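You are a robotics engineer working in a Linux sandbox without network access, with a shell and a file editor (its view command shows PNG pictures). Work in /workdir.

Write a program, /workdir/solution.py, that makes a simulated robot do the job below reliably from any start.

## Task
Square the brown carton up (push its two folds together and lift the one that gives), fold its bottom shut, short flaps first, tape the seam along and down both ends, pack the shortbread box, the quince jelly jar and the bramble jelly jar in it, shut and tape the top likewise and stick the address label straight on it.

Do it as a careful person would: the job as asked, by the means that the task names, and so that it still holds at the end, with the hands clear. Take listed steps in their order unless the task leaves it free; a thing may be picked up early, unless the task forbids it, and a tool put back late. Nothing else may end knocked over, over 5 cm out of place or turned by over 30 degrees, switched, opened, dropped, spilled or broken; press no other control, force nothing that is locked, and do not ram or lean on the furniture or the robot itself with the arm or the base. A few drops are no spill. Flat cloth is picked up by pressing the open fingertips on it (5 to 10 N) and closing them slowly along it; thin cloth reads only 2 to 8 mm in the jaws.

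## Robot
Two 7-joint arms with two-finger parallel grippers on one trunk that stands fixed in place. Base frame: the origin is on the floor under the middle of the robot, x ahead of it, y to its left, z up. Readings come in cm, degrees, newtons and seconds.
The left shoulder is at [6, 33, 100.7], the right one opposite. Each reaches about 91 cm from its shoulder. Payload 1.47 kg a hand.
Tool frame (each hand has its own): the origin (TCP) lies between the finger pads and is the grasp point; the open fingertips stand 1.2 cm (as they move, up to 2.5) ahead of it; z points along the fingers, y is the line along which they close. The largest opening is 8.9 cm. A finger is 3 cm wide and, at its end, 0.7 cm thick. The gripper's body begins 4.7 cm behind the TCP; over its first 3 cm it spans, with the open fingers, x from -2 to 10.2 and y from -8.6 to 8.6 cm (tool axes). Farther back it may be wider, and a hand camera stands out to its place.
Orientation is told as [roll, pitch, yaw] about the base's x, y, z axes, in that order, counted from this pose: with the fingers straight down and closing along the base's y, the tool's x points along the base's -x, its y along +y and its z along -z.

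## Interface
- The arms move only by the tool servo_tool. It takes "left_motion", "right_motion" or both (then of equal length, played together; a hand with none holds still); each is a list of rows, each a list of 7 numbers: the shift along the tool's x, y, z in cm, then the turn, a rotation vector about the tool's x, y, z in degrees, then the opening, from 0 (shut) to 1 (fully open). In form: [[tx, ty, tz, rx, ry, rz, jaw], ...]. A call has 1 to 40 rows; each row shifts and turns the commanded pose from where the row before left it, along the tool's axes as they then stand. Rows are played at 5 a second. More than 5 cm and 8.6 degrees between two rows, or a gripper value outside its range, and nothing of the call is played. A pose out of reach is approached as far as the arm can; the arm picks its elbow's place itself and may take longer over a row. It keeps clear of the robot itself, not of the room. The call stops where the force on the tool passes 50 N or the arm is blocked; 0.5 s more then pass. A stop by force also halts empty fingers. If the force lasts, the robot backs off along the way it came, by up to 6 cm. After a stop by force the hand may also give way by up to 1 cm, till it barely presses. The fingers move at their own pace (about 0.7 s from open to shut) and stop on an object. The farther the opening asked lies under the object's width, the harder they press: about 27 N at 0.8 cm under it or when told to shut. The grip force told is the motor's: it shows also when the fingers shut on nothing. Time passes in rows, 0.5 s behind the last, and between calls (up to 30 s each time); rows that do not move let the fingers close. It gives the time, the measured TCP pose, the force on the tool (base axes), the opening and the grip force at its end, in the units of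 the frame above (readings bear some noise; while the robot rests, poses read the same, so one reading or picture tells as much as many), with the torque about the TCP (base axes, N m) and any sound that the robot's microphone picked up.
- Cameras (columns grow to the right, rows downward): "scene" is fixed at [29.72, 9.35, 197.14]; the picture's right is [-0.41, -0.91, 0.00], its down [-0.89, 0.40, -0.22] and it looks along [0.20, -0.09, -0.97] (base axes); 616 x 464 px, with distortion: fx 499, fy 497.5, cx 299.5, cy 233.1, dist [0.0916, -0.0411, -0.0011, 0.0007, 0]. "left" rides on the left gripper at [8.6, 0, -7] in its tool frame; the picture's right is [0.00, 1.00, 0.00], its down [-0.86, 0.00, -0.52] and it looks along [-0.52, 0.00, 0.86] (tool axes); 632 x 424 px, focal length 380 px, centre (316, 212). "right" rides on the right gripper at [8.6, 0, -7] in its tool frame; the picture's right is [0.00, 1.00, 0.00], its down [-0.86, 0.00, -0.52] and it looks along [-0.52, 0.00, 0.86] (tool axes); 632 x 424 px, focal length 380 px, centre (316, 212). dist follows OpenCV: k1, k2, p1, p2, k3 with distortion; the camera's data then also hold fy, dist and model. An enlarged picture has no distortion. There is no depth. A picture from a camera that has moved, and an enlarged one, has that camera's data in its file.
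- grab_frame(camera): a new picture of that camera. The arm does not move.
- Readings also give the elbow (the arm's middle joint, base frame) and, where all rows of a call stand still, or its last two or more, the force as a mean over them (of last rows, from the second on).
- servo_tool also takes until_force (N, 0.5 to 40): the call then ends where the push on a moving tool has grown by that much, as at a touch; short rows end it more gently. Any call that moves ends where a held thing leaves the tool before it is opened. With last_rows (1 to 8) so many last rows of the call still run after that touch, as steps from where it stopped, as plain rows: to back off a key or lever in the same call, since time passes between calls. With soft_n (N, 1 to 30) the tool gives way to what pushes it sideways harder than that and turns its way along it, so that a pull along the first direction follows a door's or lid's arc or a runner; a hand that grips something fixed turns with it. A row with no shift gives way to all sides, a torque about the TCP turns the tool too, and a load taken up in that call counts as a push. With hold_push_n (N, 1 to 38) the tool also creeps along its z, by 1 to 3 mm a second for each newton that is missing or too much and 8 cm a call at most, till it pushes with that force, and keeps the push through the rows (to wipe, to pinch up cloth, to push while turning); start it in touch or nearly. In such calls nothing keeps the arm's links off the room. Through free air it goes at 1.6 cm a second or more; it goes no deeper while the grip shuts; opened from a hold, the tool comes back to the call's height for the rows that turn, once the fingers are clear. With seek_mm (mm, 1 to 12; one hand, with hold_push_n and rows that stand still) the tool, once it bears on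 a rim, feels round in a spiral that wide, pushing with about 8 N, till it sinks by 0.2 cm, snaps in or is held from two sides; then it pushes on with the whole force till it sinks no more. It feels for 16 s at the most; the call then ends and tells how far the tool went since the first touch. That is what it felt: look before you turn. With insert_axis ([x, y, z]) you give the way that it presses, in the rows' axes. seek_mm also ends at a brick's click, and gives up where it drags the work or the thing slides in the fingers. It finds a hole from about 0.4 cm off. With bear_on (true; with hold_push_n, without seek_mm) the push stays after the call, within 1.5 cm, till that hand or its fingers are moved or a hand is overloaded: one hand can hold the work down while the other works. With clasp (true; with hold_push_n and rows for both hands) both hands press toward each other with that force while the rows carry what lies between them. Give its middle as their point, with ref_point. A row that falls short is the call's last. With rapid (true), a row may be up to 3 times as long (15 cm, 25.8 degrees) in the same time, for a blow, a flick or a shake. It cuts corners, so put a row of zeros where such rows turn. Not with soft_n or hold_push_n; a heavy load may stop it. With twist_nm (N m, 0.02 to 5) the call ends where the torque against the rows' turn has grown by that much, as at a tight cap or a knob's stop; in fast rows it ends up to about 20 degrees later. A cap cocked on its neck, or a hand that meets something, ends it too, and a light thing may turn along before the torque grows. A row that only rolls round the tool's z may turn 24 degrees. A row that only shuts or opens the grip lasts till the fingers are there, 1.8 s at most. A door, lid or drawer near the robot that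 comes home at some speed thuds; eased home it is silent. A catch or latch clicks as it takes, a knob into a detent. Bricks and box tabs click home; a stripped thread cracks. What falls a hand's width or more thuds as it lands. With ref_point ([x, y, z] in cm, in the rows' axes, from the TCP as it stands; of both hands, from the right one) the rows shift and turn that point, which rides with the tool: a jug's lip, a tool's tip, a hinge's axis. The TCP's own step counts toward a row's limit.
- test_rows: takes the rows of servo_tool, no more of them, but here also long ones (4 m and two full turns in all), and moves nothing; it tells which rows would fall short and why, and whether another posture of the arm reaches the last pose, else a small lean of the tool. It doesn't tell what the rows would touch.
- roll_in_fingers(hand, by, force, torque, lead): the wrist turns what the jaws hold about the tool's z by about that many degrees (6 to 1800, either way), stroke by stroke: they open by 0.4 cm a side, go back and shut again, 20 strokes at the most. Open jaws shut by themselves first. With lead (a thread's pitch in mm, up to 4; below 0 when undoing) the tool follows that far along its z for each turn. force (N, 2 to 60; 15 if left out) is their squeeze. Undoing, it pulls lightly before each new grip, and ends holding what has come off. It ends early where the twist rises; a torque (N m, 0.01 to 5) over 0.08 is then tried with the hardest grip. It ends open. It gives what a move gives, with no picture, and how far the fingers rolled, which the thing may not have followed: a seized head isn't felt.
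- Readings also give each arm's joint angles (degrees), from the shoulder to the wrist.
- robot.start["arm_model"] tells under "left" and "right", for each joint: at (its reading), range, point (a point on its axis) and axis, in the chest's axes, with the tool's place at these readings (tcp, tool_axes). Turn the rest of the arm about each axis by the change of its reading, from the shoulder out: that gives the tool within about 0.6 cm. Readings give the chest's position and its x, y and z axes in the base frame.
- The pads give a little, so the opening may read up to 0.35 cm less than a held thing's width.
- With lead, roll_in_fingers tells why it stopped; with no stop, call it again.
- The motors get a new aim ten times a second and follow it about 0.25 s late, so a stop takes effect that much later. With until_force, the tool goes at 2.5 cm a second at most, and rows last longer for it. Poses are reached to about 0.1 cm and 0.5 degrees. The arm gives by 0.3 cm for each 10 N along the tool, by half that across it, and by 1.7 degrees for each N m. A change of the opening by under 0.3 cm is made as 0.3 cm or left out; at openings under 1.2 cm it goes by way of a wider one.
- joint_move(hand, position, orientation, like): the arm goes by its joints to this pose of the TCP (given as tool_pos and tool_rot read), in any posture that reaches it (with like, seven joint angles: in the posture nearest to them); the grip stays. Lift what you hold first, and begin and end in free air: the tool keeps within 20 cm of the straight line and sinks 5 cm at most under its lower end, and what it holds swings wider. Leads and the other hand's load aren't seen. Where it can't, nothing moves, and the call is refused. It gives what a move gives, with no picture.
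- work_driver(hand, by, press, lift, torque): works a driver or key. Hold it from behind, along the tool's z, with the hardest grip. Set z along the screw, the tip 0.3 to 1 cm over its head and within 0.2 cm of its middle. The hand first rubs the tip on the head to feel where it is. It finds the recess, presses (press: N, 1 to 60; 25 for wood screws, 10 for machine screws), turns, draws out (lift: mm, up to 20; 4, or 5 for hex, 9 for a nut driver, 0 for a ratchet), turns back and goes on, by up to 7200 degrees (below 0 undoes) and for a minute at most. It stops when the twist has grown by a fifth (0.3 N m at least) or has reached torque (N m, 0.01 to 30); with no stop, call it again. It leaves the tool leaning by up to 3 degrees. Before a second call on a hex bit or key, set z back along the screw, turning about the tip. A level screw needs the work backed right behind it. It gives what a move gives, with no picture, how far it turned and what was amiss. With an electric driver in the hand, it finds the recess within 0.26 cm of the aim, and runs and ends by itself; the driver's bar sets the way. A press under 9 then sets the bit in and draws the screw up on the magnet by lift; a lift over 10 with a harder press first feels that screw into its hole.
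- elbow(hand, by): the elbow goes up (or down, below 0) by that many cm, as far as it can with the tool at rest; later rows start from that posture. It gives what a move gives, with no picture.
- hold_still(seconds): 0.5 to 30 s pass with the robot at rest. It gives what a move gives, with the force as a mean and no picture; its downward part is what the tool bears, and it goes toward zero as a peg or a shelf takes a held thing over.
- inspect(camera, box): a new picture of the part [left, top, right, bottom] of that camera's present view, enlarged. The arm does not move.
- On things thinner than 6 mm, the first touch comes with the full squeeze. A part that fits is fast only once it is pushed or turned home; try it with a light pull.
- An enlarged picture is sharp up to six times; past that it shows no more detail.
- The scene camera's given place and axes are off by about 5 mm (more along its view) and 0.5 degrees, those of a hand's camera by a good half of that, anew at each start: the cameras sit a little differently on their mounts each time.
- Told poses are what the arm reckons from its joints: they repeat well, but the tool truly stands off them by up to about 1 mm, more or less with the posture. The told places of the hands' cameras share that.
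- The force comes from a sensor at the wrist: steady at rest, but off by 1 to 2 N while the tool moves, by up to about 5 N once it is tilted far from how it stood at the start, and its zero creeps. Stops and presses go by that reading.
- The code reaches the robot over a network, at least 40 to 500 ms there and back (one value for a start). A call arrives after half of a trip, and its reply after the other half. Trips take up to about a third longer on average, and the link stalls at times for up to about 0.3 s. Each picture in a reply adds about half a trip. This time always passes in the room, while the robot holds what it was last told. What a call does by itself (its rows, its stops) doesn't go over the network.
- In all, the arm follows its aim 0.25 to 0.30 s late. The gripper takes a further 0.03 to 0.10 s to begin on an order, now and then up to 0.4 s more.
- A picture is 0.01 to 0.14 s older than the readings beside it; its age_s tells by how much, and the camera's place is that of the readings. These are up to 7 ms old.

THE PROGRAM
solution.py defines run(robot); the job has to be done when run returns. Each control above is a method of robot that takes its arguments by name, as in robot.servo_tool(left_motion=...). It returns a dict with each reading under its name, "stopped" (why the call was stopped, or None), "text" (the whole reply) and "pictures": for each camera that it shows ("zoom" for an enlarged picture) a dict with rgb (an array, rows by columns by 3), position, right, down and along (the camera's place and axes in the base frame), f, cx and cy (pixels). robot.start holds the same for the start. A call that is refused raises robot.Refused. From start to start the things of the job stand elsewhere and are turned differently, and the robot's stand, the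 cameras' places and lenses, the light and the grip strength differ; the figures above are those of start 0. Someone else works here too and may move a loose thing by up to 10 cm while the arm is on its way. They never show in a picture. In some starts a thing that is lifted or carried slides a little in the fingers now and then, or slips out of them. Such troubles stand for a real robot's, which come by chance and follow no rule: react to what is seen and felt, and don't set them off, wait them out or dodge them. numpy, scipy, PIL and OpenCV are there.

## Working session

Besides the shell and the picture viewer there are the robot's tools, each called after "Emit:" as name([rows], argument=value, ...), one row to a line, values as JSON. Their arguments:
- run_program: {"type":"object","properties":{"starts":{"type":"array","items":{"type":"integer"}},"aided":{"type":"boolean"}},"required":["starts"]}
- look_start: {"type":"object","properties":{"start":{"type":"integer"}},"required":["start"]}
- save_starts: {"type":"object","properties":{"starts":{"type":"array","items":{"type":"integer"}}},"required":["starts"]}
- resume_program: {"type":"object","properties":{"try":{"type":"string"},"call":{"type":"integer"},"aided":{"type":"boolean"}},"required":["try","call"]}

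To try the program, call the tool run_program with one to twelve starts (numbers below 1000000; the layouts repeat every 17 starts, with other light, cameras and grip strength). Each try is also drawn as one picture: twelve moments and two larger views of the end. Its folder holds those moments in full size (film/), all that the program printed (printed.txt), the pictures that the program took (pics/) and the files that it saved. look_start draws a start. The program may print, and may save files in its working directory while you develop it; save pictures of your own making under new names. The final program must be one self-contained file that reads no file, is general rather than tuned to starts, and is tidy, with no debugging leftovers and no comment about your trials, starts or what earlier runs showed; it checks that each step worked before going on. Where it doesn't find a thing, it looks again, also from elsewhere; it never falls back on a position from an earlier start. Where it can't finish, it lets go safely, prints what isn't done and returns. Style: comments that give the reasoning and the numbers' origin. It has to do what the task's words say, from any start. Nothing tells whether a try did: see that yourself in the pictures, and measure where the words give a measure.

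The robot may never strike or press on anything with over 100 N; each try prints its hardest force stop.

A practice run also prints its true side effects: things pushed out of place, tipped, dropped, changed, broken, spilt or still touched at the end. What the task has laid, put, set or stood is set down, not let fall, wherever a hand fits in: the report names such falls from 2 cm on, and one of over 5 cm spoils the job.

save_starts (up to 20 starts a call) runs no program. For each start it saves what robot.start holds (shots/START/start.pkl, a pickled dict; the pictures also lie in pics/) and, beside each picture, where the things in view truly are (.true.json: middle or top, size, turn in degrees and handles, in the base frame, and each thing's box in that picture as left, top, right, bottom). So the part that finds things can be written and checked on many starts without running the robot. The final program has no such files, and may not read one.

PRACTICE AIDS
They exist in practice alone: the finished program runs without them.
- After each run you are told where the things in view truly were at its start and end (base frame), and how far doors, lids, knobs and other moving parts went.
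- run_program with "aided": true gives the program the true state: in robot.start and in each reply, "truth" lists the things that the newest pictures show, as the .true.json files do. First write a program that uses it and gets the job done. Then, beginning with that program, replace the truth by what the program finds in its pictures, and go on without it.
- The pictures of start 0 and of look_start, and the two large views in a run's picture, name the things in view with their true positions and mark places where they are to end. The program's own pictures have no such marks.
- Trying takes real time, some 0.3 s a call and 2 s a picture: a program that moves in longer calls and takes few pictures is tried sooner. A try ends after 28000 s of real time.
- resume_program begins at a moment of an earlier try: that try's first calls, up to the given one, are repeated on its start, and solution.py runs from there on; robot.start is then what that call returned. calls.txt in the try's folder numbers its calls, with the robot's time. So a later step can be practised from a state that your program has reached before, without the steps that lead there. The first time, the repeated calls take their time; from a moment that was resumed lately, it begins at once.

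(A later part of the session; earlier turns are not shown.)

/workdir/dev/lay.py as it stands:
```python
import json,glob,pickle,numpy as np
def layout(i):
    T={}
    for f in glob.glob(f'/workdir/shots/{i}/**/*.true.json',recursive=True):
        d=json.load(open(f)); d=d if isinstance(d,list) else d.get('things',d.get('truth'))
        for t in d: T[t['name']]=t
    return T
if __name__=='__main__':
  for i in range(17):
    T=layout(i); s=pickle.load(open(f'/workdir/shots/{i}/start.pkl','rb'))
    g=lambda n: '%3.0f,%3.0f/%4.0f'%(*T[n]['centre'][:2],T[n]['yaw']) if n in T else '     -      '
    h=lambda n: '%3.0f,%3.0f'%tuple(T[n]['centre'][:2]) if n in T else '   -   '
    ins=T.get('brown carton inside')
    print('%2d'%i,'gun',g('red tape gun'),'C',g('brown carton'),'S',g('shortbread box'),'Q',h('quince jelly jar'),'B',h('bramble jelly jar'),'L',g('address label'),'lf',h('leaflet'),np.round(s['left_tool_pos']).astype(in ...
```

```bash
cd /workdir && cat src/dbg.py src/x2.py src/mk src/lg dev/vt.py; python dev/lay.py
```

```text
# ======================= development overlay =======================
import json, pickle, base64, traceback, time
from PIL import Image
FIRST, LAST, STATE = 0, 99, None
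#CONFIG
def log(*a):
    with open('log.txt', 'a') as f: print(*a, file=f)
class Spy:
    def __init__(s, r): s.r = r; s.start = r.start; s.Refused = r.Refused; s.n = 0; s.T = {}; s.pic = 0; s.t = 0
    def __getattr__(s, name):
        def call(**kw):
            import sys
            fr = sys._getframe(1); who = []
            while fr and len(who) < 2:
                if fr.f_code.co_name not in ('move', 'go', 'shift', 'grip', 'approach', 'picture', 'look', 'travel', 'ready', '<listcomp>', '<lambda>', 'roll', 'press'): who.append(f'{fr.f_code.co_name}:{fr.f_lineno}')
                fr = fr.f_back
            try: r = getattr(s.r, name)(**kw)
            except s.Refused as e: s.n += 1; log(s.n, 'REFUSED', name, who, e); raise
            s.n += 1; f = lambda a, n=1: ','.join(f'{x:.{n}f}' for x in a)
            if name == 'grab_frame':
                p = r['pictures'][kw['camera']]; nm = f'v{s.n:03d}_{kw["camera"]}'
                json.dump({k: (v.tolist() if hasattr(v, 'tolist') else v) for k, v in p.items() if k != 'rgb'} | {'truth': r.get('truth')}, open(nm + '.json', 'w')); Image.fromarray(p['rgb']).save(nm + '.png')
                s.T.update({t['name']: t for t in r.get('truth') or []}); log(s.n, 'PIC', nm, who[0])
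                return r
            hands = [h for h in HANDS if h + '_motion' in kw or kw.get('hand') == h]
            extra = [l[:150] for l in r['text'].split('\n') if not l.startswith(('left_', 'right_', 'chest', 't:', 'left joints', 'right joints', 'stops so far', 'hardest'))]
            log(s.n, f"[{r['t']:.0f}]", who[0], *[f"{h[0].upper()} {f(r[h+'_tool_pos'])} F {f(r[h+'_ft_force'], 0)} w{r[h+'_grip_width']:.1f} j {f(r[h+'_joint angles'], 0)}" for h in hands], *[e.replace('the force on the tool changed by as much as was asked; the commanded pose now is', 'TOUCH').replace('; the commanded pose is now the measured one', '') for e in extra])
            return r
        return call
_find, _fit = find, fit
SPY = None
def fit(views, shape, table, pose, *a, **kw):
    r = _fit(views, shape, table, pose, *a, **kw)
    log('   FIT', shape.colour, f'lv{shape.level:.1f}', np.round(shape.form[:3], 0).tolist(), '->', np.round(r.at[:2], 2).tolist(), round(r.yaw, 1), np.round(r.form, 1 if len(r.form) < 5 else 0).tolist(), f'm{r.match:.2f}')
    return r
_see = Job.see_carton
def see(self, *shapes):
    try: return _see(self, *shapes)
    finally:
        c = SPY.T.get('brown carton')
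        if c: log('   TRUE', c['centre'], c['yaw'], c['tilt'], *[''.join(w[0] for w in k.split()[2:]) + f"={t['now']:.0f}" for k, t in sorted(SPY.T.items()) if 'now' in t and abs(t['now']) > 2.5])
        SPY.T.clear()
Job.see_carton = see
_wd = Job.withdraw
def wd(self):
    import sys
    e = sys.exc_info()[1]
    if e: log('!! ', type(e).__name__, e, [f'{f.name}:{f.lineno}' for f in traceback.extract_tb(e.__traceback__)][-4:])
    _wd(self)
Job.withdraw = wd
_steps = Job.steps
def dump(job):
    d = dict(table=job.table, mounts=job.mounts, free=np.packbits(job.free).tobytes(), goods={g.name: tuple(f) for g, f in job.goods.items()}, **{k: tuple(getattr(job, k)) for k in ('carton', 'gun', 'label')})
    d['extra'] = {k: tuple(v) for k, v in vars(job).items() if isinstance(v, Found) and k not in d}
    return base64.b85encode(__import__('zlib').compress(pickle.dumps(d))).decode()
def restore(job, text):
    d = pickle.loads(__import__('zlib').decompress(base64.b85decode(text)))
    job.table, job.mounts = d['table'], d['mounts']
    job.free = np.unpackbits(np.frombuffer(d['free'], np.uint8)).reshape(len(PLAN_X), -1) > 0
    job.goods = {g: Found(*d['goods'][g.name]) for g in GOODS if g.name in d['goods']}
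    for k in ('carton', 'gun', 'label'): setattr(job, k, Found(*d[k]))
    for k, v in d['extra'].items(): setattr(job, k, Found(*v))
    for h in HANDS: job.arms.aim[h] = job.arms.aim[h]._replace(jaw=min(1, job.arms.width(h) / STROKE))
def steps(self):
    if STATE: restore(self, STATE[0]); SPY.n = STATE[1]
    def wrapped(i, name, f):
        def g():
            log('=====', i, name, 'call', SPY.n)
            if i: open(f'state{i}.txt', 'w').write(repr((dump(self), SPY.n)))
            f()
            if i == LAST: open(f'state{i+1}.txt', 'w').write(repr((dump(self), SPY.n)))
            if i == 1: log('   MOUNTS', round(self.table, 2), *[(np.degrees(m[:3]).round(2).tolist(), m[3:].round(2).tolist()) for m in self.mounts.values()])
        return name, g
    return [wrapped(i, *s) for i, s in enumerate(_steps(self)) if FIRST <= i <= LAST]
Job.steps = steps
_run = run
def run(robot):
    global SPY
    SPY = Spy(robot); _run(SPY); log('===== end', SPY.n)
# logs the held thing's true pose in the hand after each call
_move = Arms.move
HELD = {}
def move(self, *a, **o):
    hand = self.carrying
    try: return _move(self, *a, **o)
    finally:
        if hand and hand in o:
            r = SPY.r.grab_frame(camera=hand); SPY.n += 1; P = self.measured(hand)
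            ts = [t for t in r.get('truth') or [] if any(k in t['name'] for k in ('gun', 'jar', 'box', 'address'))]
            if ts:
                t = min(ts, key=lambda t: np.linalg.norm(vec(*(t.get('handles') or [t['centre']])[0]) - P.at))
                q = np.concatenate([P.axes.T @ (vec(*c) - P.at) for c in [t['centre']] + (t.get('handles') or [])[:1]])
                old = HELD.get(t['name'])
                if old is None or len(old) != len(q) or abs(q - old).max() > 0.35 or not self.carrying:
                    HELD[t['name']] = q; log('   HELD', SPY.n, t['name'], np.round(q, 1).tolist(), 'tilt', t['tilt'], t['centre'], t['yaw'])
Arms.move = move
#!/usr/bin/env python3
"""mk [final] | mk [last=N] [from=RUNDIR:N] [extra.py]"""
import sys, os, glob, py_compile
os.chdir('/workdir/src')
s = ''.join(open(f).read() for f in sorted(glob.glob('p[0-9]_*.py')))
if 'final' not in sys.argv:
    cfg = ''; extra = ''
    for a in sys.argv[1:]:
        if a.startswith('last='): cfg += f'LAST = {a[5:]}\n'
        elif a.startswith('from='):
            *d, n = a[5:].split(':'); d = glob.glob('/workdir/runs/' + ('_start'.join(d) if len(d) > 1 else d[0] + '*'))[0]; st = open(f'{d}/state{n}.txt').read()
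            cfg += f'FIRST = {n}\nSTATE = {st}\n'; print(os.path.basename(d), 'call', eval(st)[1])
        else: extra += open(a).read()
    s += open('dbg.py').read().replace('#CONFIG\n', cfg) + extra
open('/workdir/solution.py', 'w').write(s); py_compile.compile('/workdir/solution.py', doraise=True)
#!/bin/bash
# lg RUN [pattern] : summary of a run's log; lg RUN from to : calls
d=/workdir/runs/${1/:/_start}; [ -d "$d" ] || d=$(ls -d /workdir/runs/$1* | tail -1)
if [[ "$2" =~ ^[0-9]+$ ]]; then awk -v a=$2 -v b=$3 '$1 ~ /^[0-9]+$/ {n=$1} n>=a && n<=b' $d/log.txt | if [ -z "$4" ]; then sed -E 's/ j [-0-9,]+//g'; else cat; fi | cut -c1-230
else grep -E "${2:-=====|FIT|TRUE|!!|MOUNT|REFUSED|leant|reach|blocked|limit|thud}" $d/log.txt | sed -E 's/ j [-0-9,]+//g' | cut -c1-230; fi
import sys, json, time, numpy as np
from PIL import Image
exec(open('/workdir/src/p0_head.py').read()); exec(open('/workdir/src/p1_see.py').read())
def load(f, mount=np.zeros(6)):
    d=json.load(open(f+'.json')); d['rgb']=np.array(Image.open(f+'.png').convert('RGB')); v=View(d,mount); v.rgb=d['rgb']; return v
def draw(v, shape, f, table=74):
    im=v.rgb.copy()
    bodies=placed(shape,table,*f.at[:2],f.yaw,*f.form)
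    w,n,o=edge_matches(v,shape,bodies,3); p=w@v.project(np.vstack(bodies))
    for q,k in zip(p,o): cv2.circle(im,(int(round(q[0])),int(round(q[1]))),1,(0,255,255) if abs(k)<2 else (255,0,255),-1)
    v.rgb=im; return im
def classes(v):
    im=np.full((*v.size,3),128,np.uint8)
    for k,c in dict(ground=(90,60,120),table=(0,90,0),dark=(0,0,0),card=(200,150,80),red=(255,0,0),blue=(0,0,255),green=(0,255,0),white=(255,255,255)).items(): im[v.masks[k]]=c
    return im
def sheet(ims, cols=2, scale=1):
    ims=[cv2.resize(i,None,fx=scale,fy=scale,interpolation=cv2.INTER_AREA) for i in ims]
    while len(ims)%cols: ims.append(ims[0]*0)
    Image.fromarray(np.vstack([np.hstack(ims[i:i+cols]) for i in range(0,len(ims),cols)])).save('/workdir/tmp/m.png')
 0 gun  72,-24/   5 C  69, 11/ -93 S  65, 41/-163 Q  56, 32 B  72, 28 L  63,-43/ -75 lf    -    [ 30  65 103] [ 45  -9 105] 380 False (424, 632)
 1 gun  72,-19/   5 C  62, 18/ -82 S  66, 47/   8 Q  61, 37 B  78, 29 L  62,-36/ -78 lf    -    [ 27  67 109] [ 46  -7 103] 380 False (424, 632)
 2 gun      -       C  60, 10/ -94 S  62, 32/ -88 Q  71, 39 B  72, 26 L  66,-41/ -65 lf    -    [ 37  28 109] [ 38 -10 106] 380 False (424, 632)
 3 gun  72,-24/   5 C  66,  7/-107 S  72, 39/  94 Q  65, 28 B  76, 28 L  66,-38/-100 lf    -    [ 31  65 109] [ 44 -15 105] 380 False (424, 632)
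 4 gun  72,-24/   5 C  61, 10/ -94 S  66, 32/ 108 Q  80, 28 B  63, 46 L  71,-41/ -74 lf    -    [ 47  26 101] [ 45 -11 102] 380 False (424, 632)
 5 gun      -       C  65,-18/-130 S  69,  6/-119 Q  58,  2 B  58, 17 L  65,-69/ -94 lf    -    [46  6 99] [ 40 -31 107] 380 False (424, 632)
 6 gun      -       C      -       S  75, 32/-120 Q  60, 22 B  71, 20 L  70,-46/-116 lf    -    [ 34  62 106] [ 38 -10 107] 380 False (424, 632)
 7 gun  72,-14/   5 C  62, 20/ -75 S  75, 40/ -26 Q  63, 39 B  58, 56 L  67,-32/-125 lf    -    [ 41  32 106] [46  1 99] 380 False (424, 632)
 8 gun  72,-24/   5 C  62,  8/ -78 S  76, 34/ -95 Q  65, 44 B  60, 25 L  61,-40/ -83 lf    -    [ 37  28 109] [45 -9 98] 380 False (424, 632)
 9 gun  72,-24/   5 C  63,  9/ -84 S  76, 30/-141 Q  64, 24 B  61, 38 L  65,-40/-126 lf    -    [ 38  27 109] [ 44 -13 103] 380 False (424, 632)
10 gun  72,-19/   5 C  70, 13/ -93 S  74, 40/  44 Q  72, 30 B  60, 47 L  73,-37/ -77 lf    -    [ 51  41 105] [ 45  -9 104] 380 False (424, 632)
11 gun  72,-24/   5 C  63, 10/ -78 S  76, 28/ -73 Q  62, 31 B  61, 40 L  59,-42/-114 lf    -    [ 51  28 101] [46 -8 99] 380 False (424, 632)
12 gun      -       C      -       S  80, 31/ -96 Q  65, 27 B  60, 41 L  77,-40/ -84 lf    -    [ 31  64 105] [ 38 -10 107] 380 False (424, 632)
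13 gun  72,-19/   5 C  69, 16/-103 S  78, 36/ 115 Q  64, 36 B  57, 52 L  61,-36/ -59 lf    -    [ 47  43 100] [ 45  -9 101] 380 False (424, 632)
14 gun      -       C  63, -3/ -96 S  78, 17/  78 Q  59, 18 B  56, 30 L  73,-49/ -88 lf    -    [ 41  22 105] [ 43 -16 106] 380 False (424, 632)
15 gun  72,-14/   5 C  69, 20/-120 S  74, 41/ 155 Q  59, 42 B  64, 54 L  74,-30/-111 lf    -    [ 44  47 101] [50 -3 99] 380 False (424, 632)
16 gun  72,-44/   5 C  64,-15/-119 S  65, 15/ -12 Q  68,  5 B  70, 27 L  60,-61/ -87 lf    -    [ 49   9 106] [ 44 -24 103] 380 False (424, 632)
```

```bash
cd /workdir && src/mk x2.py
```

```text
(no output)
```

Emit:
run_program(starts=[0,1,2,3,14,16], aided=true)

```text
start 0: the program ran to its end; ended at 191 s after 98 calls; force stops 0; side effects: none; picture: runs/067_start0/film.png
truly, at the start (base frame, cm): brown carton middle [69.4, 10.8, 74.2], turned -93.0 degrees; shortbread box middle [64.6, 41.2, 76.2], turned -163.0 degrees; brown carton inside top [65.5, 11.0, 80.3], turned -93.0 degrees; quince jelly jar middle [55.6, 31.9, 77.0], turned -65.0 degrees; bramble jelly jar middle [71.6, 27.9, 77.0], turned -4.0 degrees; address label middle [62.9, -43.2, 81.5], turned -75.0 degrees; brown carton back bottom flap middle [61.3, -0.9, 75.0], turned to 0.0 degrees (shut 90.0, open 0.0); brown carton back wall middle [68.9, -1.2, 75.0], turned to 178.0 degrees (shut 90.0, open 0.0); brown carton front bottom flap middle [61.8, 11.1, 74.2], turned to 0.0 degrees (shut 90.0, open 0.0); brown carton left bottom flap middle [62.4, 15.6, 74.8], turned to 0.0 degrees (shut 90.0, open 0.0); red tape gun middle [71.9, -23.8, 76.9], turned 5.0 degrees; brown carton back top flap middle [76.5, -1.5, 75.0], turned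 to 0.0 degrees (shut 90.0, open 0.0)
truly, at the end (base frame, cm): brown carton middle [62.1, -3.6, 74.2], turned -88.0 degrees; shortbread box middle [64.6, 41.2, 76.2], turned -163.0 degrees; bramble jelly jar middle [71.6, 27.9, 77.0], turned -4.0 degrees; address label middle [62.9, -43.2, 81.5], turned -75.0 degrees; brown carton right bottom flap middle [55.3, -15.5, 80.3], turned to -0.0 degrees (shut 90.0, open 0.0); brown carton right wall middle [62.6, -15.2, 80.3], turned to 81.1 degrees (shut 90.0, open 0.0); brown carton back bottom flap middle [54.6, -5.8, 86.4], turned to 0.0 degrees (shut 90.0, open 0.0); brown carton back wall middle [62.2, -5.5, 86.4], turned to 98.9 degrees (shut 90.0, open 0.0); label stand middle [65.5, -42.5, 77.7], turned -75.0 degrees; brown carton right top flap middle [69.8, -14.9, 80.3], turned to -0.0 degrees (shut 90.0, open 0.0); brown carton back top flap middle [69.8, -5.2, 86.4], turned to 0.0 degrees (shut 90.0, open 0.0); red tape gun middle [71.9, -23.8, 76.9], turned 5.0 degrees; brown carton left bottom flap middle [54.5, 5.8, 80.3], turned to 0.0 degrees (shut 90.0, open 0.0); brown carton left wall middle [61.7, 6.1, 80.3], turned to 81.1 degrees (shut 90.0, open 0.0); brown carton left top flap middle [69.0, 6.4, 80.3], turned to 0.0 degrees (shut 90.0, open 0.0); brown carton front bottom flap middle [54.5, -3.9, 74.2], turned to 0.2 degrees (shut 90.0, open 0.0)
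truly, parts that move: brown carton back bottom flap turns from 90 (shut) to 0 (open) degrees: 0 at the start, 0 to 0 on the way, 0 at the end; brown carton back wall turns from 90 (shut) to 0 (open) degrees: 178 at the start, 45 to 178 on the way, 98.9 at the end; brown carton front bottom flap turns from 90 (shut) to 0 (open) degrees: 0 at the start, 0 to 0.2 on the way, 0.2 at the end; brown carton left bottom flap turns from 90 (shut) to 0 (open) degrees: 0 at the start, 0 to 0 on the way, 0 at the end; brown carton back top flap turns from 90 (shut) to 0 (open) degrees: 0 at the start, 0 to 0 on the way, 0 at the end; brown carton left wall turns from 90 (shut) to 0 (open) degrees: 2 at the start, 2 to 135 on the way, 81.1 at the end; brown carton left top flap turns from 90 (shut) to 0 (open) degrees: 0 at the start, 0 to 0 on the way, 0 at the end; brown carton front top flap turns from 90 (shut) to 0 (open) degrees: 0 at the start, 0 to 0.1 on the way, 0.1 at the end
Stopped, since the carton does not stand as it should. Not done: squaring the carton, folding the bottom, taping the bottom, packing, folding the top, taping the top, sticking the label on.

start 1: the program ran to its end; ended at 223 s after 101 calls; force stops 0; side effects: none; picture: runs/067_start1/film.png
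truly, at the start (base frame, cm): brown carton middle [61.6, 18.0, 74.2], turned -82.0 degrees; shortbread box middle [65.6, 47.2, 76.2], turned 8.0 degrees; brown carton inside top [57.7, 17.4, 80.3], turned -82.0 degrees; quince jelly jar middle [61.3, 36.7, 77.0], turned 139.0 degrees; bramble jelly jar middle [77.8, 28.8, 77.0], turned 150.0 degrees; address label middle [61.9, -36.2, 81.5], turned -78.0 degrees; brown carton back bottom flap middle [55.7, 5.0, 75.0], turned to 0.0 degrees (shut 90.0, open 0.0); brown carton back wall middle [63.2, 6.1, 75.0], turned to 178.0 degrees (shut 90.0, open 0.0); brown carton front bottom flap middle [54.0, 16.9, 74.2], turned to 0.0 degrees (shut 90.0, open 0.0); brown carton back top flap middle [70.8, 7.1, 75.0], turned to 0.0 degrees (shut 90.0, open 0.0); red tape gun middle [71.9, -18.8, 76.9], turned 5.0 degrees; brown carton left bottom flap middle [53.8, 21.4, 74.8], turned to 0.0 degrees (shut 90.0, open 0.0); label stand middle [64.5, -35.6, 77.7], turned -78.0 degrees; brown carton left wall middle [60.9, 22.4, 74.8], turned to 2.0 degrees (shut 90.0, open 0.0)
truly, at the end (base frame, cm): brown carton middle [61.8, 1.2, 74.2], turned -89.0 degrees; shortbread box middle [65.6, 47.2, 76.2], turned 8.0 degrees; quince jelly jar middle [69.7, 35.6, 77.0], turned 139.0 degrees; bramble jelly jar middle [77.8, 28.8, 77.0], turned 150.0 degrees; address label middle [61.9, -36.2, 81.5], turned -78.0 degrees; label stand middle [64.5, -35.6, 77.7], turned -78.0 degrees; brown carton left bottom flap middle [54.4, 11.2, 80.4], turned to 0.0 degrees (shut 90.0, open 0.0); brown carton right bottom flap middle [54.8, -10.2, 80.3], turned to -0.0 degrees (shut 90.0, open 0.0); brown carton left wall middle [61.7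, 11.3, 80.4], turned to 84.2 degrees (shut 90.0, open 0.0); brown carton right wall middle [62.0, -10.1, 80.3], turned to 84.2 degrees (shut 90.0, open 0.0); brown carton left top flap middle [68.9, 11.4, 80.4], turned to 0.0 degrees (shut 90.0, open 0.0); brown carton right top flap middle [69.3, -9.9, 80.3], turned to -0.0 degrees (shut 90.0, open 0.0); brown carton back bottom flap middle [54.2, -0.1, 86.5], turned to 0.0 degrees (shut 90.0, open 0.0); red tape gun middle [71.9, -18.8, 76.9], turned 5.0 degrees; brown carton back wall middle [61.9, 0.0, 86.5], turned to 95.8 degrees (shut 90.0, open 0.0); brown carton back top flap middle [69.5, 0.1, 86.5], turned to 0.0 degrees (shut 90.0, open 0.0)
truly, parts that move: brown carton back bottom flap turns from 90 (shut) to 0 (open) degrees: 0 at the start, 0 to 0 on the way, 0 at the end; brown carton back wall turns from 90 (shut) to 0 (open) degrees: 178 at the start, 45 to 178 on the way, 95.8 at the end; brown carton front bottom flap turns from 90 (shut) to 0 (open) degrees: 0 at the start, 0 to 0.2 on the way, 0.2 at the end; brown carton back top flap turns from 90 (shut) to 0 (open) degrees: 0 at the start, 0 to 0 on the way, 0 at the end; brown carton left bottom flap turns from 90 (shut) to 0 (open) degrees: 0 at the start, 0 to 0 on the way, 0 at the end; brown carton left wall turns from 90 (shut) to 0 (open) degrees: 2 at the start, 2 to 135 on the way, 84.2 at the end; brown carton left top flap turns from 90 (shut) to 0 (open) degrees: 0 at the start, 0 to 0 on the way, 0 at the end; brown carton front top flap turns from 90 (shut) to 0 (open) degrees: 0 at the start, 0 to 0.1 on the way, 0.1 at the end
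Stopped, since the carton does not stand as it should. Not done: squaring the carton, folding the bottom, taping the bottom, packing, folding the top, taping the top, sticking the label on.

start 2: the program ran to its end; ended at 207 s after 104 calls; force stops 0; side effects: none; picture: runs/067_start2/film.png
truly, at the start (base frame, cm): brown carton middle [59.8, 9.5, 74.2], turned -94.0 degrees; shortbread box middle [62.1, 31.8, 76.2], turned -88.0 degrees; brown carton inside top [55.9, 9.8, 80.3], turned -94.0 degrees; quince jelly jar middle [70.6, 38.7, 77.0], turned -37.0 degrees; bramble jelly jar middle [71.6, 25.7, 77.0], turned 85.0 degrees; address label middle [65.9, -41.1, 81.5], turned -65.0 degrees; brown carton back bottom flap middle [51.3, -1.9, 75.0], turned to 0.0 degrees (shut 90.0, open 0.0); brown carton back wall middle [58.9, -2.4, 75.0], turned to 178.0 degrees (shut 90.0, open 0.0); brown carton left bottom flap middle [52.9, 14.6, 74.8], turned to 0.0 degrees (shut 90.0, open 0.0); brown carton front bottom flap middle [52.2, 10.1, 74.2], turned to 0.0 degrees (shut 90.0, open 0.0); brown carton back top flap middle [66.5, -3.0, 75.0], turned to 0.0 degrees (shut 90.0, open 0.0); brown carton left wall middle [60.2, 14.0, 74.8], turned to 2.0 degrees (shut 90.0, open 0.0)
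truly, at the end (base frame, cm): brown carton middle [60.8, -3.5, 74.2], turned -92.0 degrees; shortbread box middle [60.1, 44.4, 76.2], turned -88.0 degrees; quince jelly jar middle [70.6, 38.7, 77.0], turned -37.0 degrees; bramble jelly jar middle [71.6, 25.7, 77.0], turned 85.0 degrees; address label middle [65.9, -41.1, 81.5], turned -65.0 degrees; brown carton right bottom flap middle [53.2, -14.8, 80.3], turned to -0.0 degrees (shut 90.0, open 0.0); brown carton right wall middle [60.5, -15.0, 80.3], turned to 82.0 degrees (shut 90.0, open 0.0); brown carton back bottom flap middle [53.1, -4.9, 86.4], turned to 0.0 degrees (shut 90.0, open 0.0); brown carton right top flap middle [67.7, -15.2, 80.3], turned to -0.0 degrees (shut 90.0, open 0.0); brown carton back wall middle [60.8, -5.2, 86.4], turned to 98.0 degrees (shut 90.0, open 0.0); label stand middle [68.4, -40.0, 77.7], turned -65.0 degrees; brown carton back top flap middle [68.4, -5.4, 86.4], turned to 0.0 degrees (shut 90.0, open 0.0); brown carton left bottom flap middle [53.9, 6.5, 80.3], turned to 0.0 degrees (shut 90.0, open 0.0); red tape gun middle [71.9, -23.8, 76.9], turned 5.0 degrees; brown carton left wall middle [61.1, 6.3, 80.3], turned to 82.0 degrees (shut 90.0, open 0.0); brown carton left top flap middle [68.3, 6.1, 80.3], turned to 0.0 degrees (shut 90.0, open 0.0)
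truly, parts that move: brown carton back bottom flap turns from 90 (shut) to 0 (open) degrees: 0 at the start, 0 to 0 on the way, 0 at the end; brown carton back wall turns from 90 (shut) to 0 (open) degrees: 178 at the start, 45 to 178 on the way, 98 at the end; brown carton left bottom flap turns from 90 (shut) to 0 (open) degrees: 0 at the start, 0 to 0 on the way, 0 at the end; brown carton front bottom flap turns from 90 (shut) to 0 (open) degrees: 0 at the start, 0 to 0.2 on the way, 0.2 at the end; brown carton back top flap turns from 90 (shut) to 0 (open) degrees: 0 at the start, 0 to 0 on the way, 0 at the end; brown carton left wall turns from 90 (shut) to 0 (open) degrees: 2 at the start, 2 to 135 on the way, 82 at the end; brown carton left top flap turns from 90 (shut) to 0 (open) degrees: 0 at the start, 0 to 0 on the way, 0 at the end; brown carton front top flap turns from 90 (shut) to 0 (open) degrees: 0 at the start, 0 to 0.1 on the way, 0.1 at the end
Stopped, since the carton does not stand as it should. Not done: squaring the carton, folding the bottom, taping the bottom, packing, folding the top, taping the top, sticking the label on.

start 3: the program ran to its end; ended at 168 s after 97 calls; force stops 0; side effects: none; picture: runs/067_start3/film.png
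truly, at the start (base frame, cm): brown carton middle [65.5, 6.9, 74.2], turned -107.0 degrees; shortbread box middle [72.4, 39.2, 76.2], turned 94.0 degrees; brown carton inside top [61.7, 8.0, 80.3], turned -107.0 degrees; quince jelly jar middle [64.6, 28.5, 77.0], turned -107.0 degrees; bramble jelly jar middle [76.4, 27.5, 77.0], turned -69.0 degrees; address label middle [65.5, -38.3, 81.5], turned -100.0 degrees; brown carton right bottom flap middle [53.7, -6.7, 74.4], turned to -0.0 degrees (shut 90.0, open 0.0); brown carton back bottom flap middle [54.6, -2.3, 75.0], turned to 0.0 degrees (shut 90.0, open 0.0); brown carton right wall middle [60.6, -8.9, 74.4], turned to 2.0 degrees (shut 90.0, open 0.0); brown carton back wall middle [61.9, -4.6, 75.0], turned to 178.0 degrees (shut 90.0, open 0.0); brown carton back top flap middle [69.2, -6.8, 75.0], turned to 0.0 degrees (shut 90.0, open 0.0); brown carton front bottom flap middle [58.2, 9.1, 74.2], turned to 0.0 degrees (shut 90.0, open 0.0); red tape gun middle [71.9, -23.8, 76.9], turned 5.0 degrees; label stand middle [68.1, -38.8, 77.7], turned -100.0 degrees; brown carton left bottom flap middle [59.9, 13.3, 74.8], turned to 0.0 degrees (shut 90.0, open 0.0)
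truly, at the end (base frame, cm): brown carton middle [62.2, 6.2, 74.2], turned -98.0 degrees; shortbread box middle [72.4, 39.2, 76.2], turned 94.0 degrees; brown carton inside top [58.3, 6.7, 80.3], turned -98.0 degrees; quince jelly jar middle [61.6, 36.0, 77.0], turned -106.0 degrees; bramble jelly jar middle [76.4, 27.5, 77.0], turned -69.0 degrees; address label middle [65.5, -38.3, 81.5], turned -100.0 degrees; label stand middle [68.1, -38.8, 77.7], turned -100.0 degrees; red tape gun middle [71.9, -23.8, 76.9], turned 5.0 degrees; brown carton left bottom flap middle [55.7, 11.6, 74.8], turned to 0.0 degrees (shut 90.0, open 0.0); brown carton left wall middle [62.8, 10.7, 74.8], turned to 2.0 degrees (shut 90.0, open 0.0); brown carton right wall middle [60.1, -10.2, 74.4], turned to 2.0 degrees (shut 90.0, open 0.0); brown carton right bottom flap middle [52.9, -9.2, 74.4], turned to 0.0 degrees (shut 90.0, open 0.0); brown carton front bottom flap middle [54.7, 7.2, 74.2], turned to 0.1 degrees (shut 90.0, open 0.0); brown carton back wall middle [60.7, -5.7, 75.0], turned to 178.0 degrees (shut 90.0, open 0.0); brown carton left top flap middle [70.0, 9.7, 74.8], turned to 0.0 degrees (shut 90.0, open 0.0); brown carton back bottom flap middle [53.1, -4.7, 75.0], turned to 0.0 degrees (shut 90.0, open 0.0)
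truly, parts that move: brown carton right bottom flap turns from 90 (shut) to 0 (open) degrees: -0 at the start, -0 to -0 on the way, 0 at the end; brown carton back bottom flap turns from 90 (shut) to 0 (open) degrees: 0 at the start, 0 to 0 on the way, 0 at the end; brown carton right wall turns from 90 (shut) to 0 (open) degrees: 2 at the start, 2 to 2 on the way, 2 at the end; brown carton back wall turns from 90 (shut) to 0 (open) degrees: 178 at the start, 178 to 178 on the way, 178 at the end; brown carton back top flap turns from 90 (shut) to 0 (open) degrees: 0 at the start, 0 to 0 on the way, 0 at the end; brown carton front bottom flap turns from 90 (shut) to 0 (open) degrees: 0 at the start, 0 to 0.1 on the way, 0.1 at the end; brown carton left bottom flap turns from 90 (shut) to 0 (open) degrees: 0 at the start, 0 to 0 on the way, 0 at the end; brown carton left wall turns from 90 (shut) to 0 (open) degrees: 2 at the start, 2 to 2 on the way, 2 at the end
Stopped, since it did not come out right. Not done: squaring the carton, folding the bottom, taping the bottom, packing, folding the top, taping the top, sticking the label on.

start 14: the program ran to its end; ended at 192 s after 104 calls; force stops 0; side effects: none; picture: runs/067_start14/film.png
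truly, at the start (base frame, cm): brown carton middle [62.9, -3.2, 74.2], turned -96.0 degrees; shortbread box middle [78.1, 17.1, 76.2], turned 78.0 degrees; brown carton inside top [59.0, -2.8, 80.3], turned -96.0 degrees; quince jelly jar middle [58.7, 18.5, 77.0], turned -88.0 degrees; bramble jelly jar middle [56.5, 30.4, 77.0], turned 97.0 degrees; address label middle [73.0, -49.1, 81.5], turned -88.0 degrees; brown carton back bottom flap middle [54.0, -14.3, 75.0], turned to 0.0 degrees (shut 90.0, open 0.0); brown carton back wall middle [61.6, -15.1, 75.0], turned to 178.0 degrees (shut 90.0, open 0.0); brown carton front bottom flap middle [55.3, -2.3, 74.2], turned to 0.0 degrees (shut 90.0, open 0.0); brown carton left bottom flap middle [56.2, 2.1, 74.8], turned to 0.0 degrees (shut 90.0, open 0.0); brown carton back top flap middle [69.2, -16.0, 75.0], turned to 0.0 degrees (shut 90.0, open 0.0); brown carton left wall middle [63.4, 1.3, 74.8], turned to 2.0 degrees (shut 90.0, open 0.0); brown carton front top flap middle [70.5, -4.0, 74.2], turned to 0.0 degrees (shut 90.0, open 0.0); brown carton left top flap middle [70.6, 0.5, 74.8], turned to 0.0 degrees (shut 90.0, open 0.0)
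truly, at the end (base frame, cm): brown carton middle [62.0, -12.7, 74.2], turned -97.0 degrees; shortbread box middle [73.6, 32.3, 76.2], turned 78.0 degrees; quince jelly jar middle [64.3, 26.4, 77.0], turned -88.0 degrees; bramble jelly jar middle [56.5, 30.4, 77.0], turned 97.0 degrees; address label middle [73.0, -49.1, 81.5], turned -88.0 degrees; brown carton back bottom flap middle [54.3, -13.5, 86.4], turned to 0.0 degrees (shut 90.0, open 0.0); brown carton back wall middle [61.8, -14.4, 86.4], turned to 98.4 degrees (shut 90.0, open 0.0); brown carton right bottom flap middle [53.5, -23.3, 80.3], turned to -0.0 degrees (shut 90.0, open 0.0); brown carton right wall middle [60.7, -24.1, 80.3], turned to 81.6 degrees (shut 90.0, open 0.0); brown carton back top flap middle [69.4, -15.3, 86.4], turned to 0.0 degrees (shut 90.0, open 0.0); brown carton right top flap middle [67.9, -25.0, 80.3], turned to -0.0 degrees (shut 90.0, open 0.0); red tape gun middle [71.9, -33.8, 76.9], turned 5.0 degrees; brown carton front bottom flap middle [54.5, -11.8, 74.2], turned to 0.1 degrees (shut 90.0, open 0.0); brown carton left bottom flap middle [56.0, -2.1, 80.3], turned to -0.0 degrees (shut 90.0, open 0.0); brown carton left wall middle [63.2, -2.9, 80.3], turned to 81.6 degrees (shut 90.0, open 0.0); label stand middle [75.7, -49.1, 77.7], turned -88.0 degrees
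truly, parts that move: brown carton back bottom flap turns from 90 (shut) to 0 (open) degrees: 0 at the start, 0 to 0 on the way, 0 at the end; brown carton back wall turns from 90 (shut) to 0 (open) degrees: 178 at the start, 45 to 178 on the way, 98.4 at the end; brown carton front bottom flap turns from 90 (shut) to 0 (open) degrees: 0 at the start, 0 to 0.1 on the way, 0.1 at the end; brown carton left bottom flap turns from 90 (shut) to 0 (open) degrees: 0 at the start, 0 to 0 on the way, -0 at the end; brown carton back top flap turns from 90 (shut) to 0 (open) degrees: 0 at the start, 0 to 0 on the way, 0 at the end; brown carton left wall turns from 90 (shut) to 0 (open) degrees: 2 at the start, 2 to 135 on the way, 81.6 at the end; brown carton front top flap turns from 90 (shut) to 0 (open) degrees: 0 at the start, 0 to 0.1 on the way, 0.1 at the end; brown carton left top flap turns from 90 (shut) to 0 (open) degrees: 0 at the start, 0 to 0 on the way, -0 at the end
Stopped, since the carton does not stand as it should. Not done: squaring the carton, folding the bottom, taping the bottom, packing, folding the top, taping the top, sticking the label on.

start 16: the program ran to its end; ended at 248 s after 117 calls; force stops 0; side effects: none; picture: runs/067_start16/film.png
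truly, at the start (base frame, cm): brown carton middle [64.0, -14.7, 74.2], turned -119.0 degrees; shortbread box middle [64.9, 14.6, 76.2], turned -12.0 degrees; brown carton inside top [60.5, -12.8, 80.3], turned -119.0 degrees; quince jelly jar middle [68.5, 5.4, 77.0], turned -150.0 degrees; bramble jelly jar middle [69.6, 27.0, 77.0], turned -109.0 degrees; address label middle [59.7, -60.7, 81.5], turned -87.0 degrees; brown carton back bottom flap middle [51.5, -21.4, 75.0], turned to 0.0 degrees (shut 90.0, open 0.0); brown carton back wall middle [58.1, -25.2, 75.0], turned to 178.0 degrees (shut 90.0, open 0.0); brown carton front bottom flap middle [57.3, -11.0, 74.2], turned to 0.0 degrees (shut 90.0, open 0.0); brown carton back top flap middle [64.7, -28.9, 75.0], turned to 0.0 degrees (shut 90.0, open 0.0); brown carton left bottom flap middle [59.9, -7.2, 74.8], turned to 0.0 degrees (shut 90.0, open 0.0); brown carton left wall middle [66.2, -10.8, 74.8], turned to 2.0 degrees (shut 90.0, open 0.0); brown carton front top flap middle [70.6, -18.5, 74.2], turned to 0.0 degrees (shut 90.0, open 0.0); brown carton left top flap middle [72.5, -14.3, 74.8], turned to 0.0 degrees (shut 90.0, open 0.0); red tape gun middle [71.9, -43.8, 76.9], turned 5.0 degrees
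truly, at the end (base frame, cm): brown carton middle [61.5, -15.4, 74.2], turned -92.0 degrees; shortbread box middle [60.2, 34.0, 76.2], turned -13.0 degrees; quince jelly jar middle [69.9, 11.6, 77.0], turned -150.0 degrees; bramble jelly jar middle [69.6, 27.0, 77.0], turned -109.0 degrees; address label middle [59.7, -60.7, 81.5], turned -87.0 degrees; brown carton back bottom flap middle [53.8, -16.5, 86.5], turned to 0.0 degrees (shut 90.0, open 0.0); brown carton back wall middle [61.4, -16.8, 86.5], turned to 96.9 degrees (shut 90.0, open 0.0); brown carton right bottom flap middle [53.9, -26.5, 80.3], turned to -0.0 degrees (shut 90.0, open 0.0); brown carton right wall middle [61.1, -26.8, 80.3], turned to 83.1 degrees (shut 90.0, open 0.0); brown carton back top flap middle [69.0, -17.0, 86.5], turned to 0.0 degrees (shut 90.0, open 0.0); brown carton right top flap middle [68.3, -27.0, 80.3], turned to -0.0 degrees (shut 90.0, open 0.0); brown carton front bottom flap middle [53.8, -15.1, 74.2], turned to 0.1 degrees (shut 90.0, open 0.0); brown carton left bottom flap middle [54.5, -5.2, 80.3], turned to 0.0 degrees (shut 90.0, open 0.0); brown carton left wall middle [61.8, -5.4, 80.3], turned to 83.1 degrees (shut 90.0, open 0.0); red tape gun middle [71.9, -43.8, 76.9], turned 5.0 degrees; brown carton left top flap middle [69.0, -5.6, 80.3], turned to 0.0 degrees (shut 90.0, open 0.0)
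truly, parts that move: brown carton back bottom flap turns from 90 (shut) to 0 (open) degrees: 0 at the start, 0 to 0 on the way, 0 at the end; brown carton back wall turns from 90 (shut) to 0 (open) degrees: 178 at the start, 45 to 178 on the way, 96.9 at the end; brown carton front bottom flap turns from 90 (shut) to 0 (open) degrees: 0 at the start, 0 to 0.1 on the way, 0.1 at the end; brown carton back top flap turns from 90 (shut) to 0 (open) degrees: 0 at the start, 0 to 0 on the way, 0 at the end; brown carton left bottom flap turns from 90 (shut) to 0 (open) degrees: 0 at the start, 0 to 0 on the way, 0 at the end; brown carton left wall turns from 90 (shut) to 0 (open) degrees: 2 at the start, 2 to 135 on the way, 83.1 at the end; brown carton front top flap turns from 90 (shut) to 0 (open) degrees: 0 at the start, 0 to 0.2 on the way, 0.2 at the end; brown carton left top flap turns from 90 (shut) to 0 (open) degrees: 0 at the start, 0 to 0 on the way, 0 at the end
Stopped, since the carton does not stand as it should. Not done: squaring the carton, folding the bottom, taping the bottom, packing, folding the top, taping the top, sticking the label on.
```

```bash
cd /workdir && src/lg 067:0 | tail -22; echo; src/lg 067:3 | tail -40
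```

```text
   FIT white lv7.5 [8.0] -> [62.84, -43.14] 15.1 [7.5] m1.00
   FIT red lv5.5 [] -> [55.22, 31.7] -1.2 [] m0.99
   FIT red lv5.5 [] -> [56.69, 48.76] 4.3 [] m0.95
===== 1 squaring the carton call 28
   FIT card lv0.7 [2, 0, 0] -> [69.33, 10.82] -92.6 [3.0, 0.0, -0.0, 0.0, 0.0, 0.0, 0.0, -0.0, 0.0] m0.97
   TRUE [69.4, 10.8, 74.2] -93.0 0 bw=178
   FIT card lv0.7 [2, 0, 0] -> [61.7, 6.34] -88.4 [3.0, 0.0, 0.0, 0.0, 0.0, 0.0, -0.0, -0.0, -0.0] m0.95
   FIT card lv0.7 [2, 0, 0] -> [61.85, 6.25] -88.1 [3.0, 0.0, 0.0, 0.0, 0.0, 0.0, -0.0, -0.0, -0.0] m0.98
   FIT card lv0.7 [2, 0, 0] -> [61.87, 6.28] -88.0 [3.0, 0.0, 0.0, 0.0, 0.0, 0.0, 0.0, -0.0, -0.0] m0.97
   FIT card lv4.7 [45, 0, 0] -> [61.65, 6.24] -88.1 [25.0, 11.0, -1.0, -0.0, 3.0, 5.0, 1.0, 0.0, 10.0] m0.69
   FIT card lv6.5 [85, 0, 0] -> [61.83, 6.03] -88.0 [89.0, 0.0, -0.0, -0.0, 1.0, 0.0, -0.0, -0.0, 1.0] m0.30
   TRUE [61.8, 6.3, 74.2] -88.0 0 bw=178
   FIT card lv0.7 [2, 0, 0] -> [61.83, 6.28] -88.1 [3.0, 0.0, 0.0, 0.0, 0.0, 0.0, 0.0, -0.0, -0.0] m0.98
   TRUE [61.8, 6.3, 74.2] -88.0 0 bw=178
   FIT card lv0.7 [2, 0, 0] -> [61.83, 6.28] -88.1 [3.0, 0.0, 0.0, 0.0, 0.0, 0.0, 0.0, -0.0, -0.0] m0.98
   FIT card lv4.7 [45, 0, 0] -> [61.76, 6.29] -87.9 [3.0, 4.0, 3.0, 2.0, -0.0, 2.0, 12.0, -1.0, -2.0] m0.97
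   FIT card lv6.5 [85, 0, 0] -> [62.0, 5.92] -178.1 [82.0, 0.0, 0.0, 0.0, 0.0, -0.0, 1.0, 0.0, 0.0] m0.30
   FIT card lv0.7 [2, 0, 0] -> [73.5, 0.44] -176.9 [2.0, 0.0, 0.0, 0.0, -0.0, 0.0, -0.0, 0.0, -0.0] m0.45
   FIT card lv0.7 [2, 0, 0] -> [73.77, -5.34] -177.5 [2.0, 0.0, -0.0, 0.0, 0.0, 0.0, 0.0, -0.0, -0.0] m0.52
   TRUE [62.1, -3.6, 74.2] -88.0 0 bw=99 lw=81 rw=81
!!  Failed the carton does not stand as it should ['achieve:724', 'flat_is_placed:944', 'see:1556', 'see_carton:689']
===== end 98

===== 0 finding the things call 0
   FIT card lv0.7 [2, 0, 0] -> [65.61, 6.74] -107.6 [1.0, -0.0, -0.0, 0.0, 0.0, -0.0, -0.0, -0.0, 0.0] m0.98
   FIT green lv3.0 [] -> [72.72, 39.52] -86.6 [] m1.00
   FIT red lv5.5 [] -> [64.67, 28.68] 1.8 [] m1.00
   FIT blue lv5.5 [] -> [76.49, 27.63] -0.5 [] m1.00
   FIT red lv5.0 [] -> [62.88, -26.63] 4.6 [] m0.97
   FIT white lv7.5 [8.0] -> [65.35, -38.69] -10.9 [7.5] m1.00
   FIT red lv5.5 [] -> [64.6, 28.59] 2.8 [] m1.00
   FIT red lv5.5 [] -> [61.81, 36.14] -0.2 [] m1.00
===== 1 squaring the carton call 30
   FIT card lv0.7 [2, 0, 0] -> [65.38, 6.53] -107.8 [2.0, -0.0, 0.0, 0.0, 0.0, 0.0, -0.0, -0.0, -0.0] m0.95
   TRUE [65.5, 6.9, 74.2] -107.0 0 bw=178
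   FIT card lv0.7 [2, 0, 0] -> [62.38, 5.8] -100.4 [3.0, -0.0, -0.0, 0.0, 0.0, 0.0, -0.0, -0.0, -0.0] m0.94
   TRUE [62.5, 6.1, 74.2] -100.0 0 bw=178
   FIT card lv0.7 [2, 0, 0] -> [62.19, 5.76] -99.6 [3.0, -0.0, -0.0, 0.0, 0.0, 0.0, -0.0, -0.0, -0.0] m0.95
   TRUE [62.3, 6.1, 74.2] -99.0 0 bw=178
   FIT card lv0.7 [2, 0, 0] -> [62.17, 5.77] -98.9 [3.0, -0.0, -0.0, 0.0, 0.0, 0.0, -0.0, -0.0, -0.0] m0.94
   TRUE [62.3, 6.2, 74.2] -98.0 0 bw=178
   FIT card lv0.7 [2, 0, 0] -> [62.12, 5.85] -98.1 [3.0, -0.0, 0.0, 0.0, 0.0, 0.0, -0.0, -0.0, -0.0] m0.94
   TRUE [62.2, 6.2, 74.2] -98.0 0 bw=178
!!  Failed it did not come out right ['attempt:739', 'first_look:1466', 'lay_out:1463', 'achieve:733']
===== end 97
```

```bash
cd /workdir && for r in 066:5 067:16 067:14 067:1; do echo $r; src/lg $r "TRUE|=====" | head -12; done; src/lg 067:3 34 60
```

```text
066:5
===== 0 finding the things call 0
===== 1 squaring the carton call 74
   TRUE [65.4, -17.5, 74.2] -130.0 0 bw=178
   TRUE [61.9, -5.8, 74.2] -94.0 0 bw=178
   TRUE [61.9, -5.8, 74.2] -94.0 0 bw=178
   TRUE [61.3, -15.7, 74.2] -93.0 0 bw=97 lw=83 rw=83
===== 2 folding the bottom call 119
   TRUE [53.9, -5.0, 84.6] -90.0 90 bw=90 lw=90 rw=90
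   TRUE [54.0, -3.6, 84.6] -90.0 90 bw=94 lbf=52 lw=86 rbf=55 rw=86
   TRUE [53.8, -4.4, 84.6] -90.0 90 bbf=52 bw=92 fbf=48 lbf=88 lw=88 rbf=88 rw=88
===== 3 taping the bottom call 160
   TRUE [53.8, -4.4, 84.6] -90.0 90 bbf=52 bw=92 fbf=48 lbf=88 lw=88 rbf=88 rw=88
067:16
===== 0 finding the things call 0
===== 1 squaring the carton call 46
   TRUE [64.0, -14.7, 74.2] -119.0 0 bw=178
   TRUE [61.5, -5.6, 74.2] -92.0 0 bw=178
   TRUE [61.5, -5.6, 74.2] -92.0 0 bw=178
   TRUE [61.5, -15.4, 74.2] -92.0 0 bw=97 lw=83 rw=83
===== end 117
067:14
===== 0 finding the things call 0
===== 1 squaring the carton call 49
   TRUE [62.9, -3.2, 74.2] -96.0 0 bw=178
   TRUE [62.9, -3.2, 74.2] -96.0 0 bw=178
   TRUE [62.9, -3.2, 74.2] -96.0 0 bw=178
   TRUE [62.0, -12.7, 74.2] -97.0 0 bw=98 lw=82 rw=82
===== end 104
067:1
===== 0 finding the things call 0
===== 1 squaring the carton call 30
   TRUE [61.6, 18.0, 74.2] -82.0 0 bw=178
   TRUE [61.6, 11.3, 74.2] -89.0 0 bw=178
   TRUE [61.6, 11.3, 74.2] -89.0 0 bw=178
   TRUE [61.6, 11.3, 74.2] -89.0 0 bw=178
   TRUE [61.8, 1.2, 74.2] -89.0 0 bw=96 lw=84 rw=84
===== end 101
34 [57] see_carton:681 R 48.3,-6.3,109.8 F -1,0,0 w0.0
35 [58] see_carton:681 R 48.3,-6.3,109.7 F -1,0,0 w8.9
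36 PIC v036_right see_carton:681
37 [61] see_carton:681 R 55.0,-31.1,106.0 F -1,0,0 w8.9
   FIT card lv0.7 [2, 0, 0] -> [65.38, 6.53] -107.8 [2.0, -0.0, 0.0, 0.0, 0.0, 0.0, -0.0, -0.0, -0.0] m0.95
   TRUE [65.5, 6.9, 74.2] -107.0 0 bw=178
38 [63] stand_aside:653 R 48.0,-30.0,111.1 F -1,0,0 w8.9
39 [65] place_flat:957 L 63.2,0.9,94.0 F 0,0,0 w8.9
40 [66] place_flat:958 L 63.2,0.8,84.9 F 0,0,0 w8.9
41 [70] place_flat:960 L 63.3,0.7,76.8 F -0,0,1 w8.9 stopped in row 19 (left hand): the force on the tool changed by as much as was asked; the commanded pose now lies on the row's line, as far along as t
42 [71] place_flat:962 L 63.4,0.7,76.7 F -0,1,6 w8.9
43 [72] place_flat:962 L 63.4,0.7,76.7 F -4,3,12 w8.9
44 [74] place_flat:964 L 61.7,-0.2,76.6 F 3,3,10 w9.0
45 [75] place_flat:966 L 61.2,-0.3,91.8 F 0,0,0 w8.9
46 [77] see_carton:681 R 55.0,-31.0,106.0 F -1,-0,0 w8.9
47 [79] see_carton:681 L 48.0,19.7,109.6 F 0,0,1 w8.9
48 PIC v048_left see_carton:681
49 [81] see_carton:681 L 55.0,31.0,106.0 F 0,-0,0 w8.9
50 [84] see_carton:681 R 48.1,-6.6,109.7 F -1,0,0 w8.9
51 PIC v051_right see_carton:681
52 [86] see_carton:681 R 55.0,-31.0,106.0 F -1,-0,0 w8.9
   FIT card lv0.7 [2, 0, 0] -> [62.38, 5.8] -100.4 [3.0, -0.0, -0.0, 0.0, 0.0, 0.0, -0.0, -0.0, -0.0] m0.94
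   TRUE [62.5, 6.1, 74.2] -100.0 0 bw=178
53 [89] stand_aside:653 L 48.1,41.7,111.0 F 0,0,0 w8.9
54 [91] place_flat:957 R 60.9,-0.0,93.9 F -1,-0,1 w8.9
55 [92] place_flat:958 R 61.0,-0.1,85.1 F -1,0,1 w8.9
56 [96] place_flat:960 R 61.0,-0.1,76.8 F -0,0,1 w8.9 stopped in row 18 (right hand): the force on the tool changed by as much as was asked; the commanded pose now lies on the row's line, as far along as 
57 [97] place_flat:962 R 61.0,-0.1,76.8 F -3,-2,7 w8.9
58 [98] place_flat:962 R 61.0,-0.1,76.8 F -6,-2,13 w8.9
59 [99] place_flat:964 R 61.5,0.0,76.7 F 1,2,9 w9.0
60 [102] place_flat:966 R 61.2,-0.2,91.8 F -1,0,0 w8.9
```

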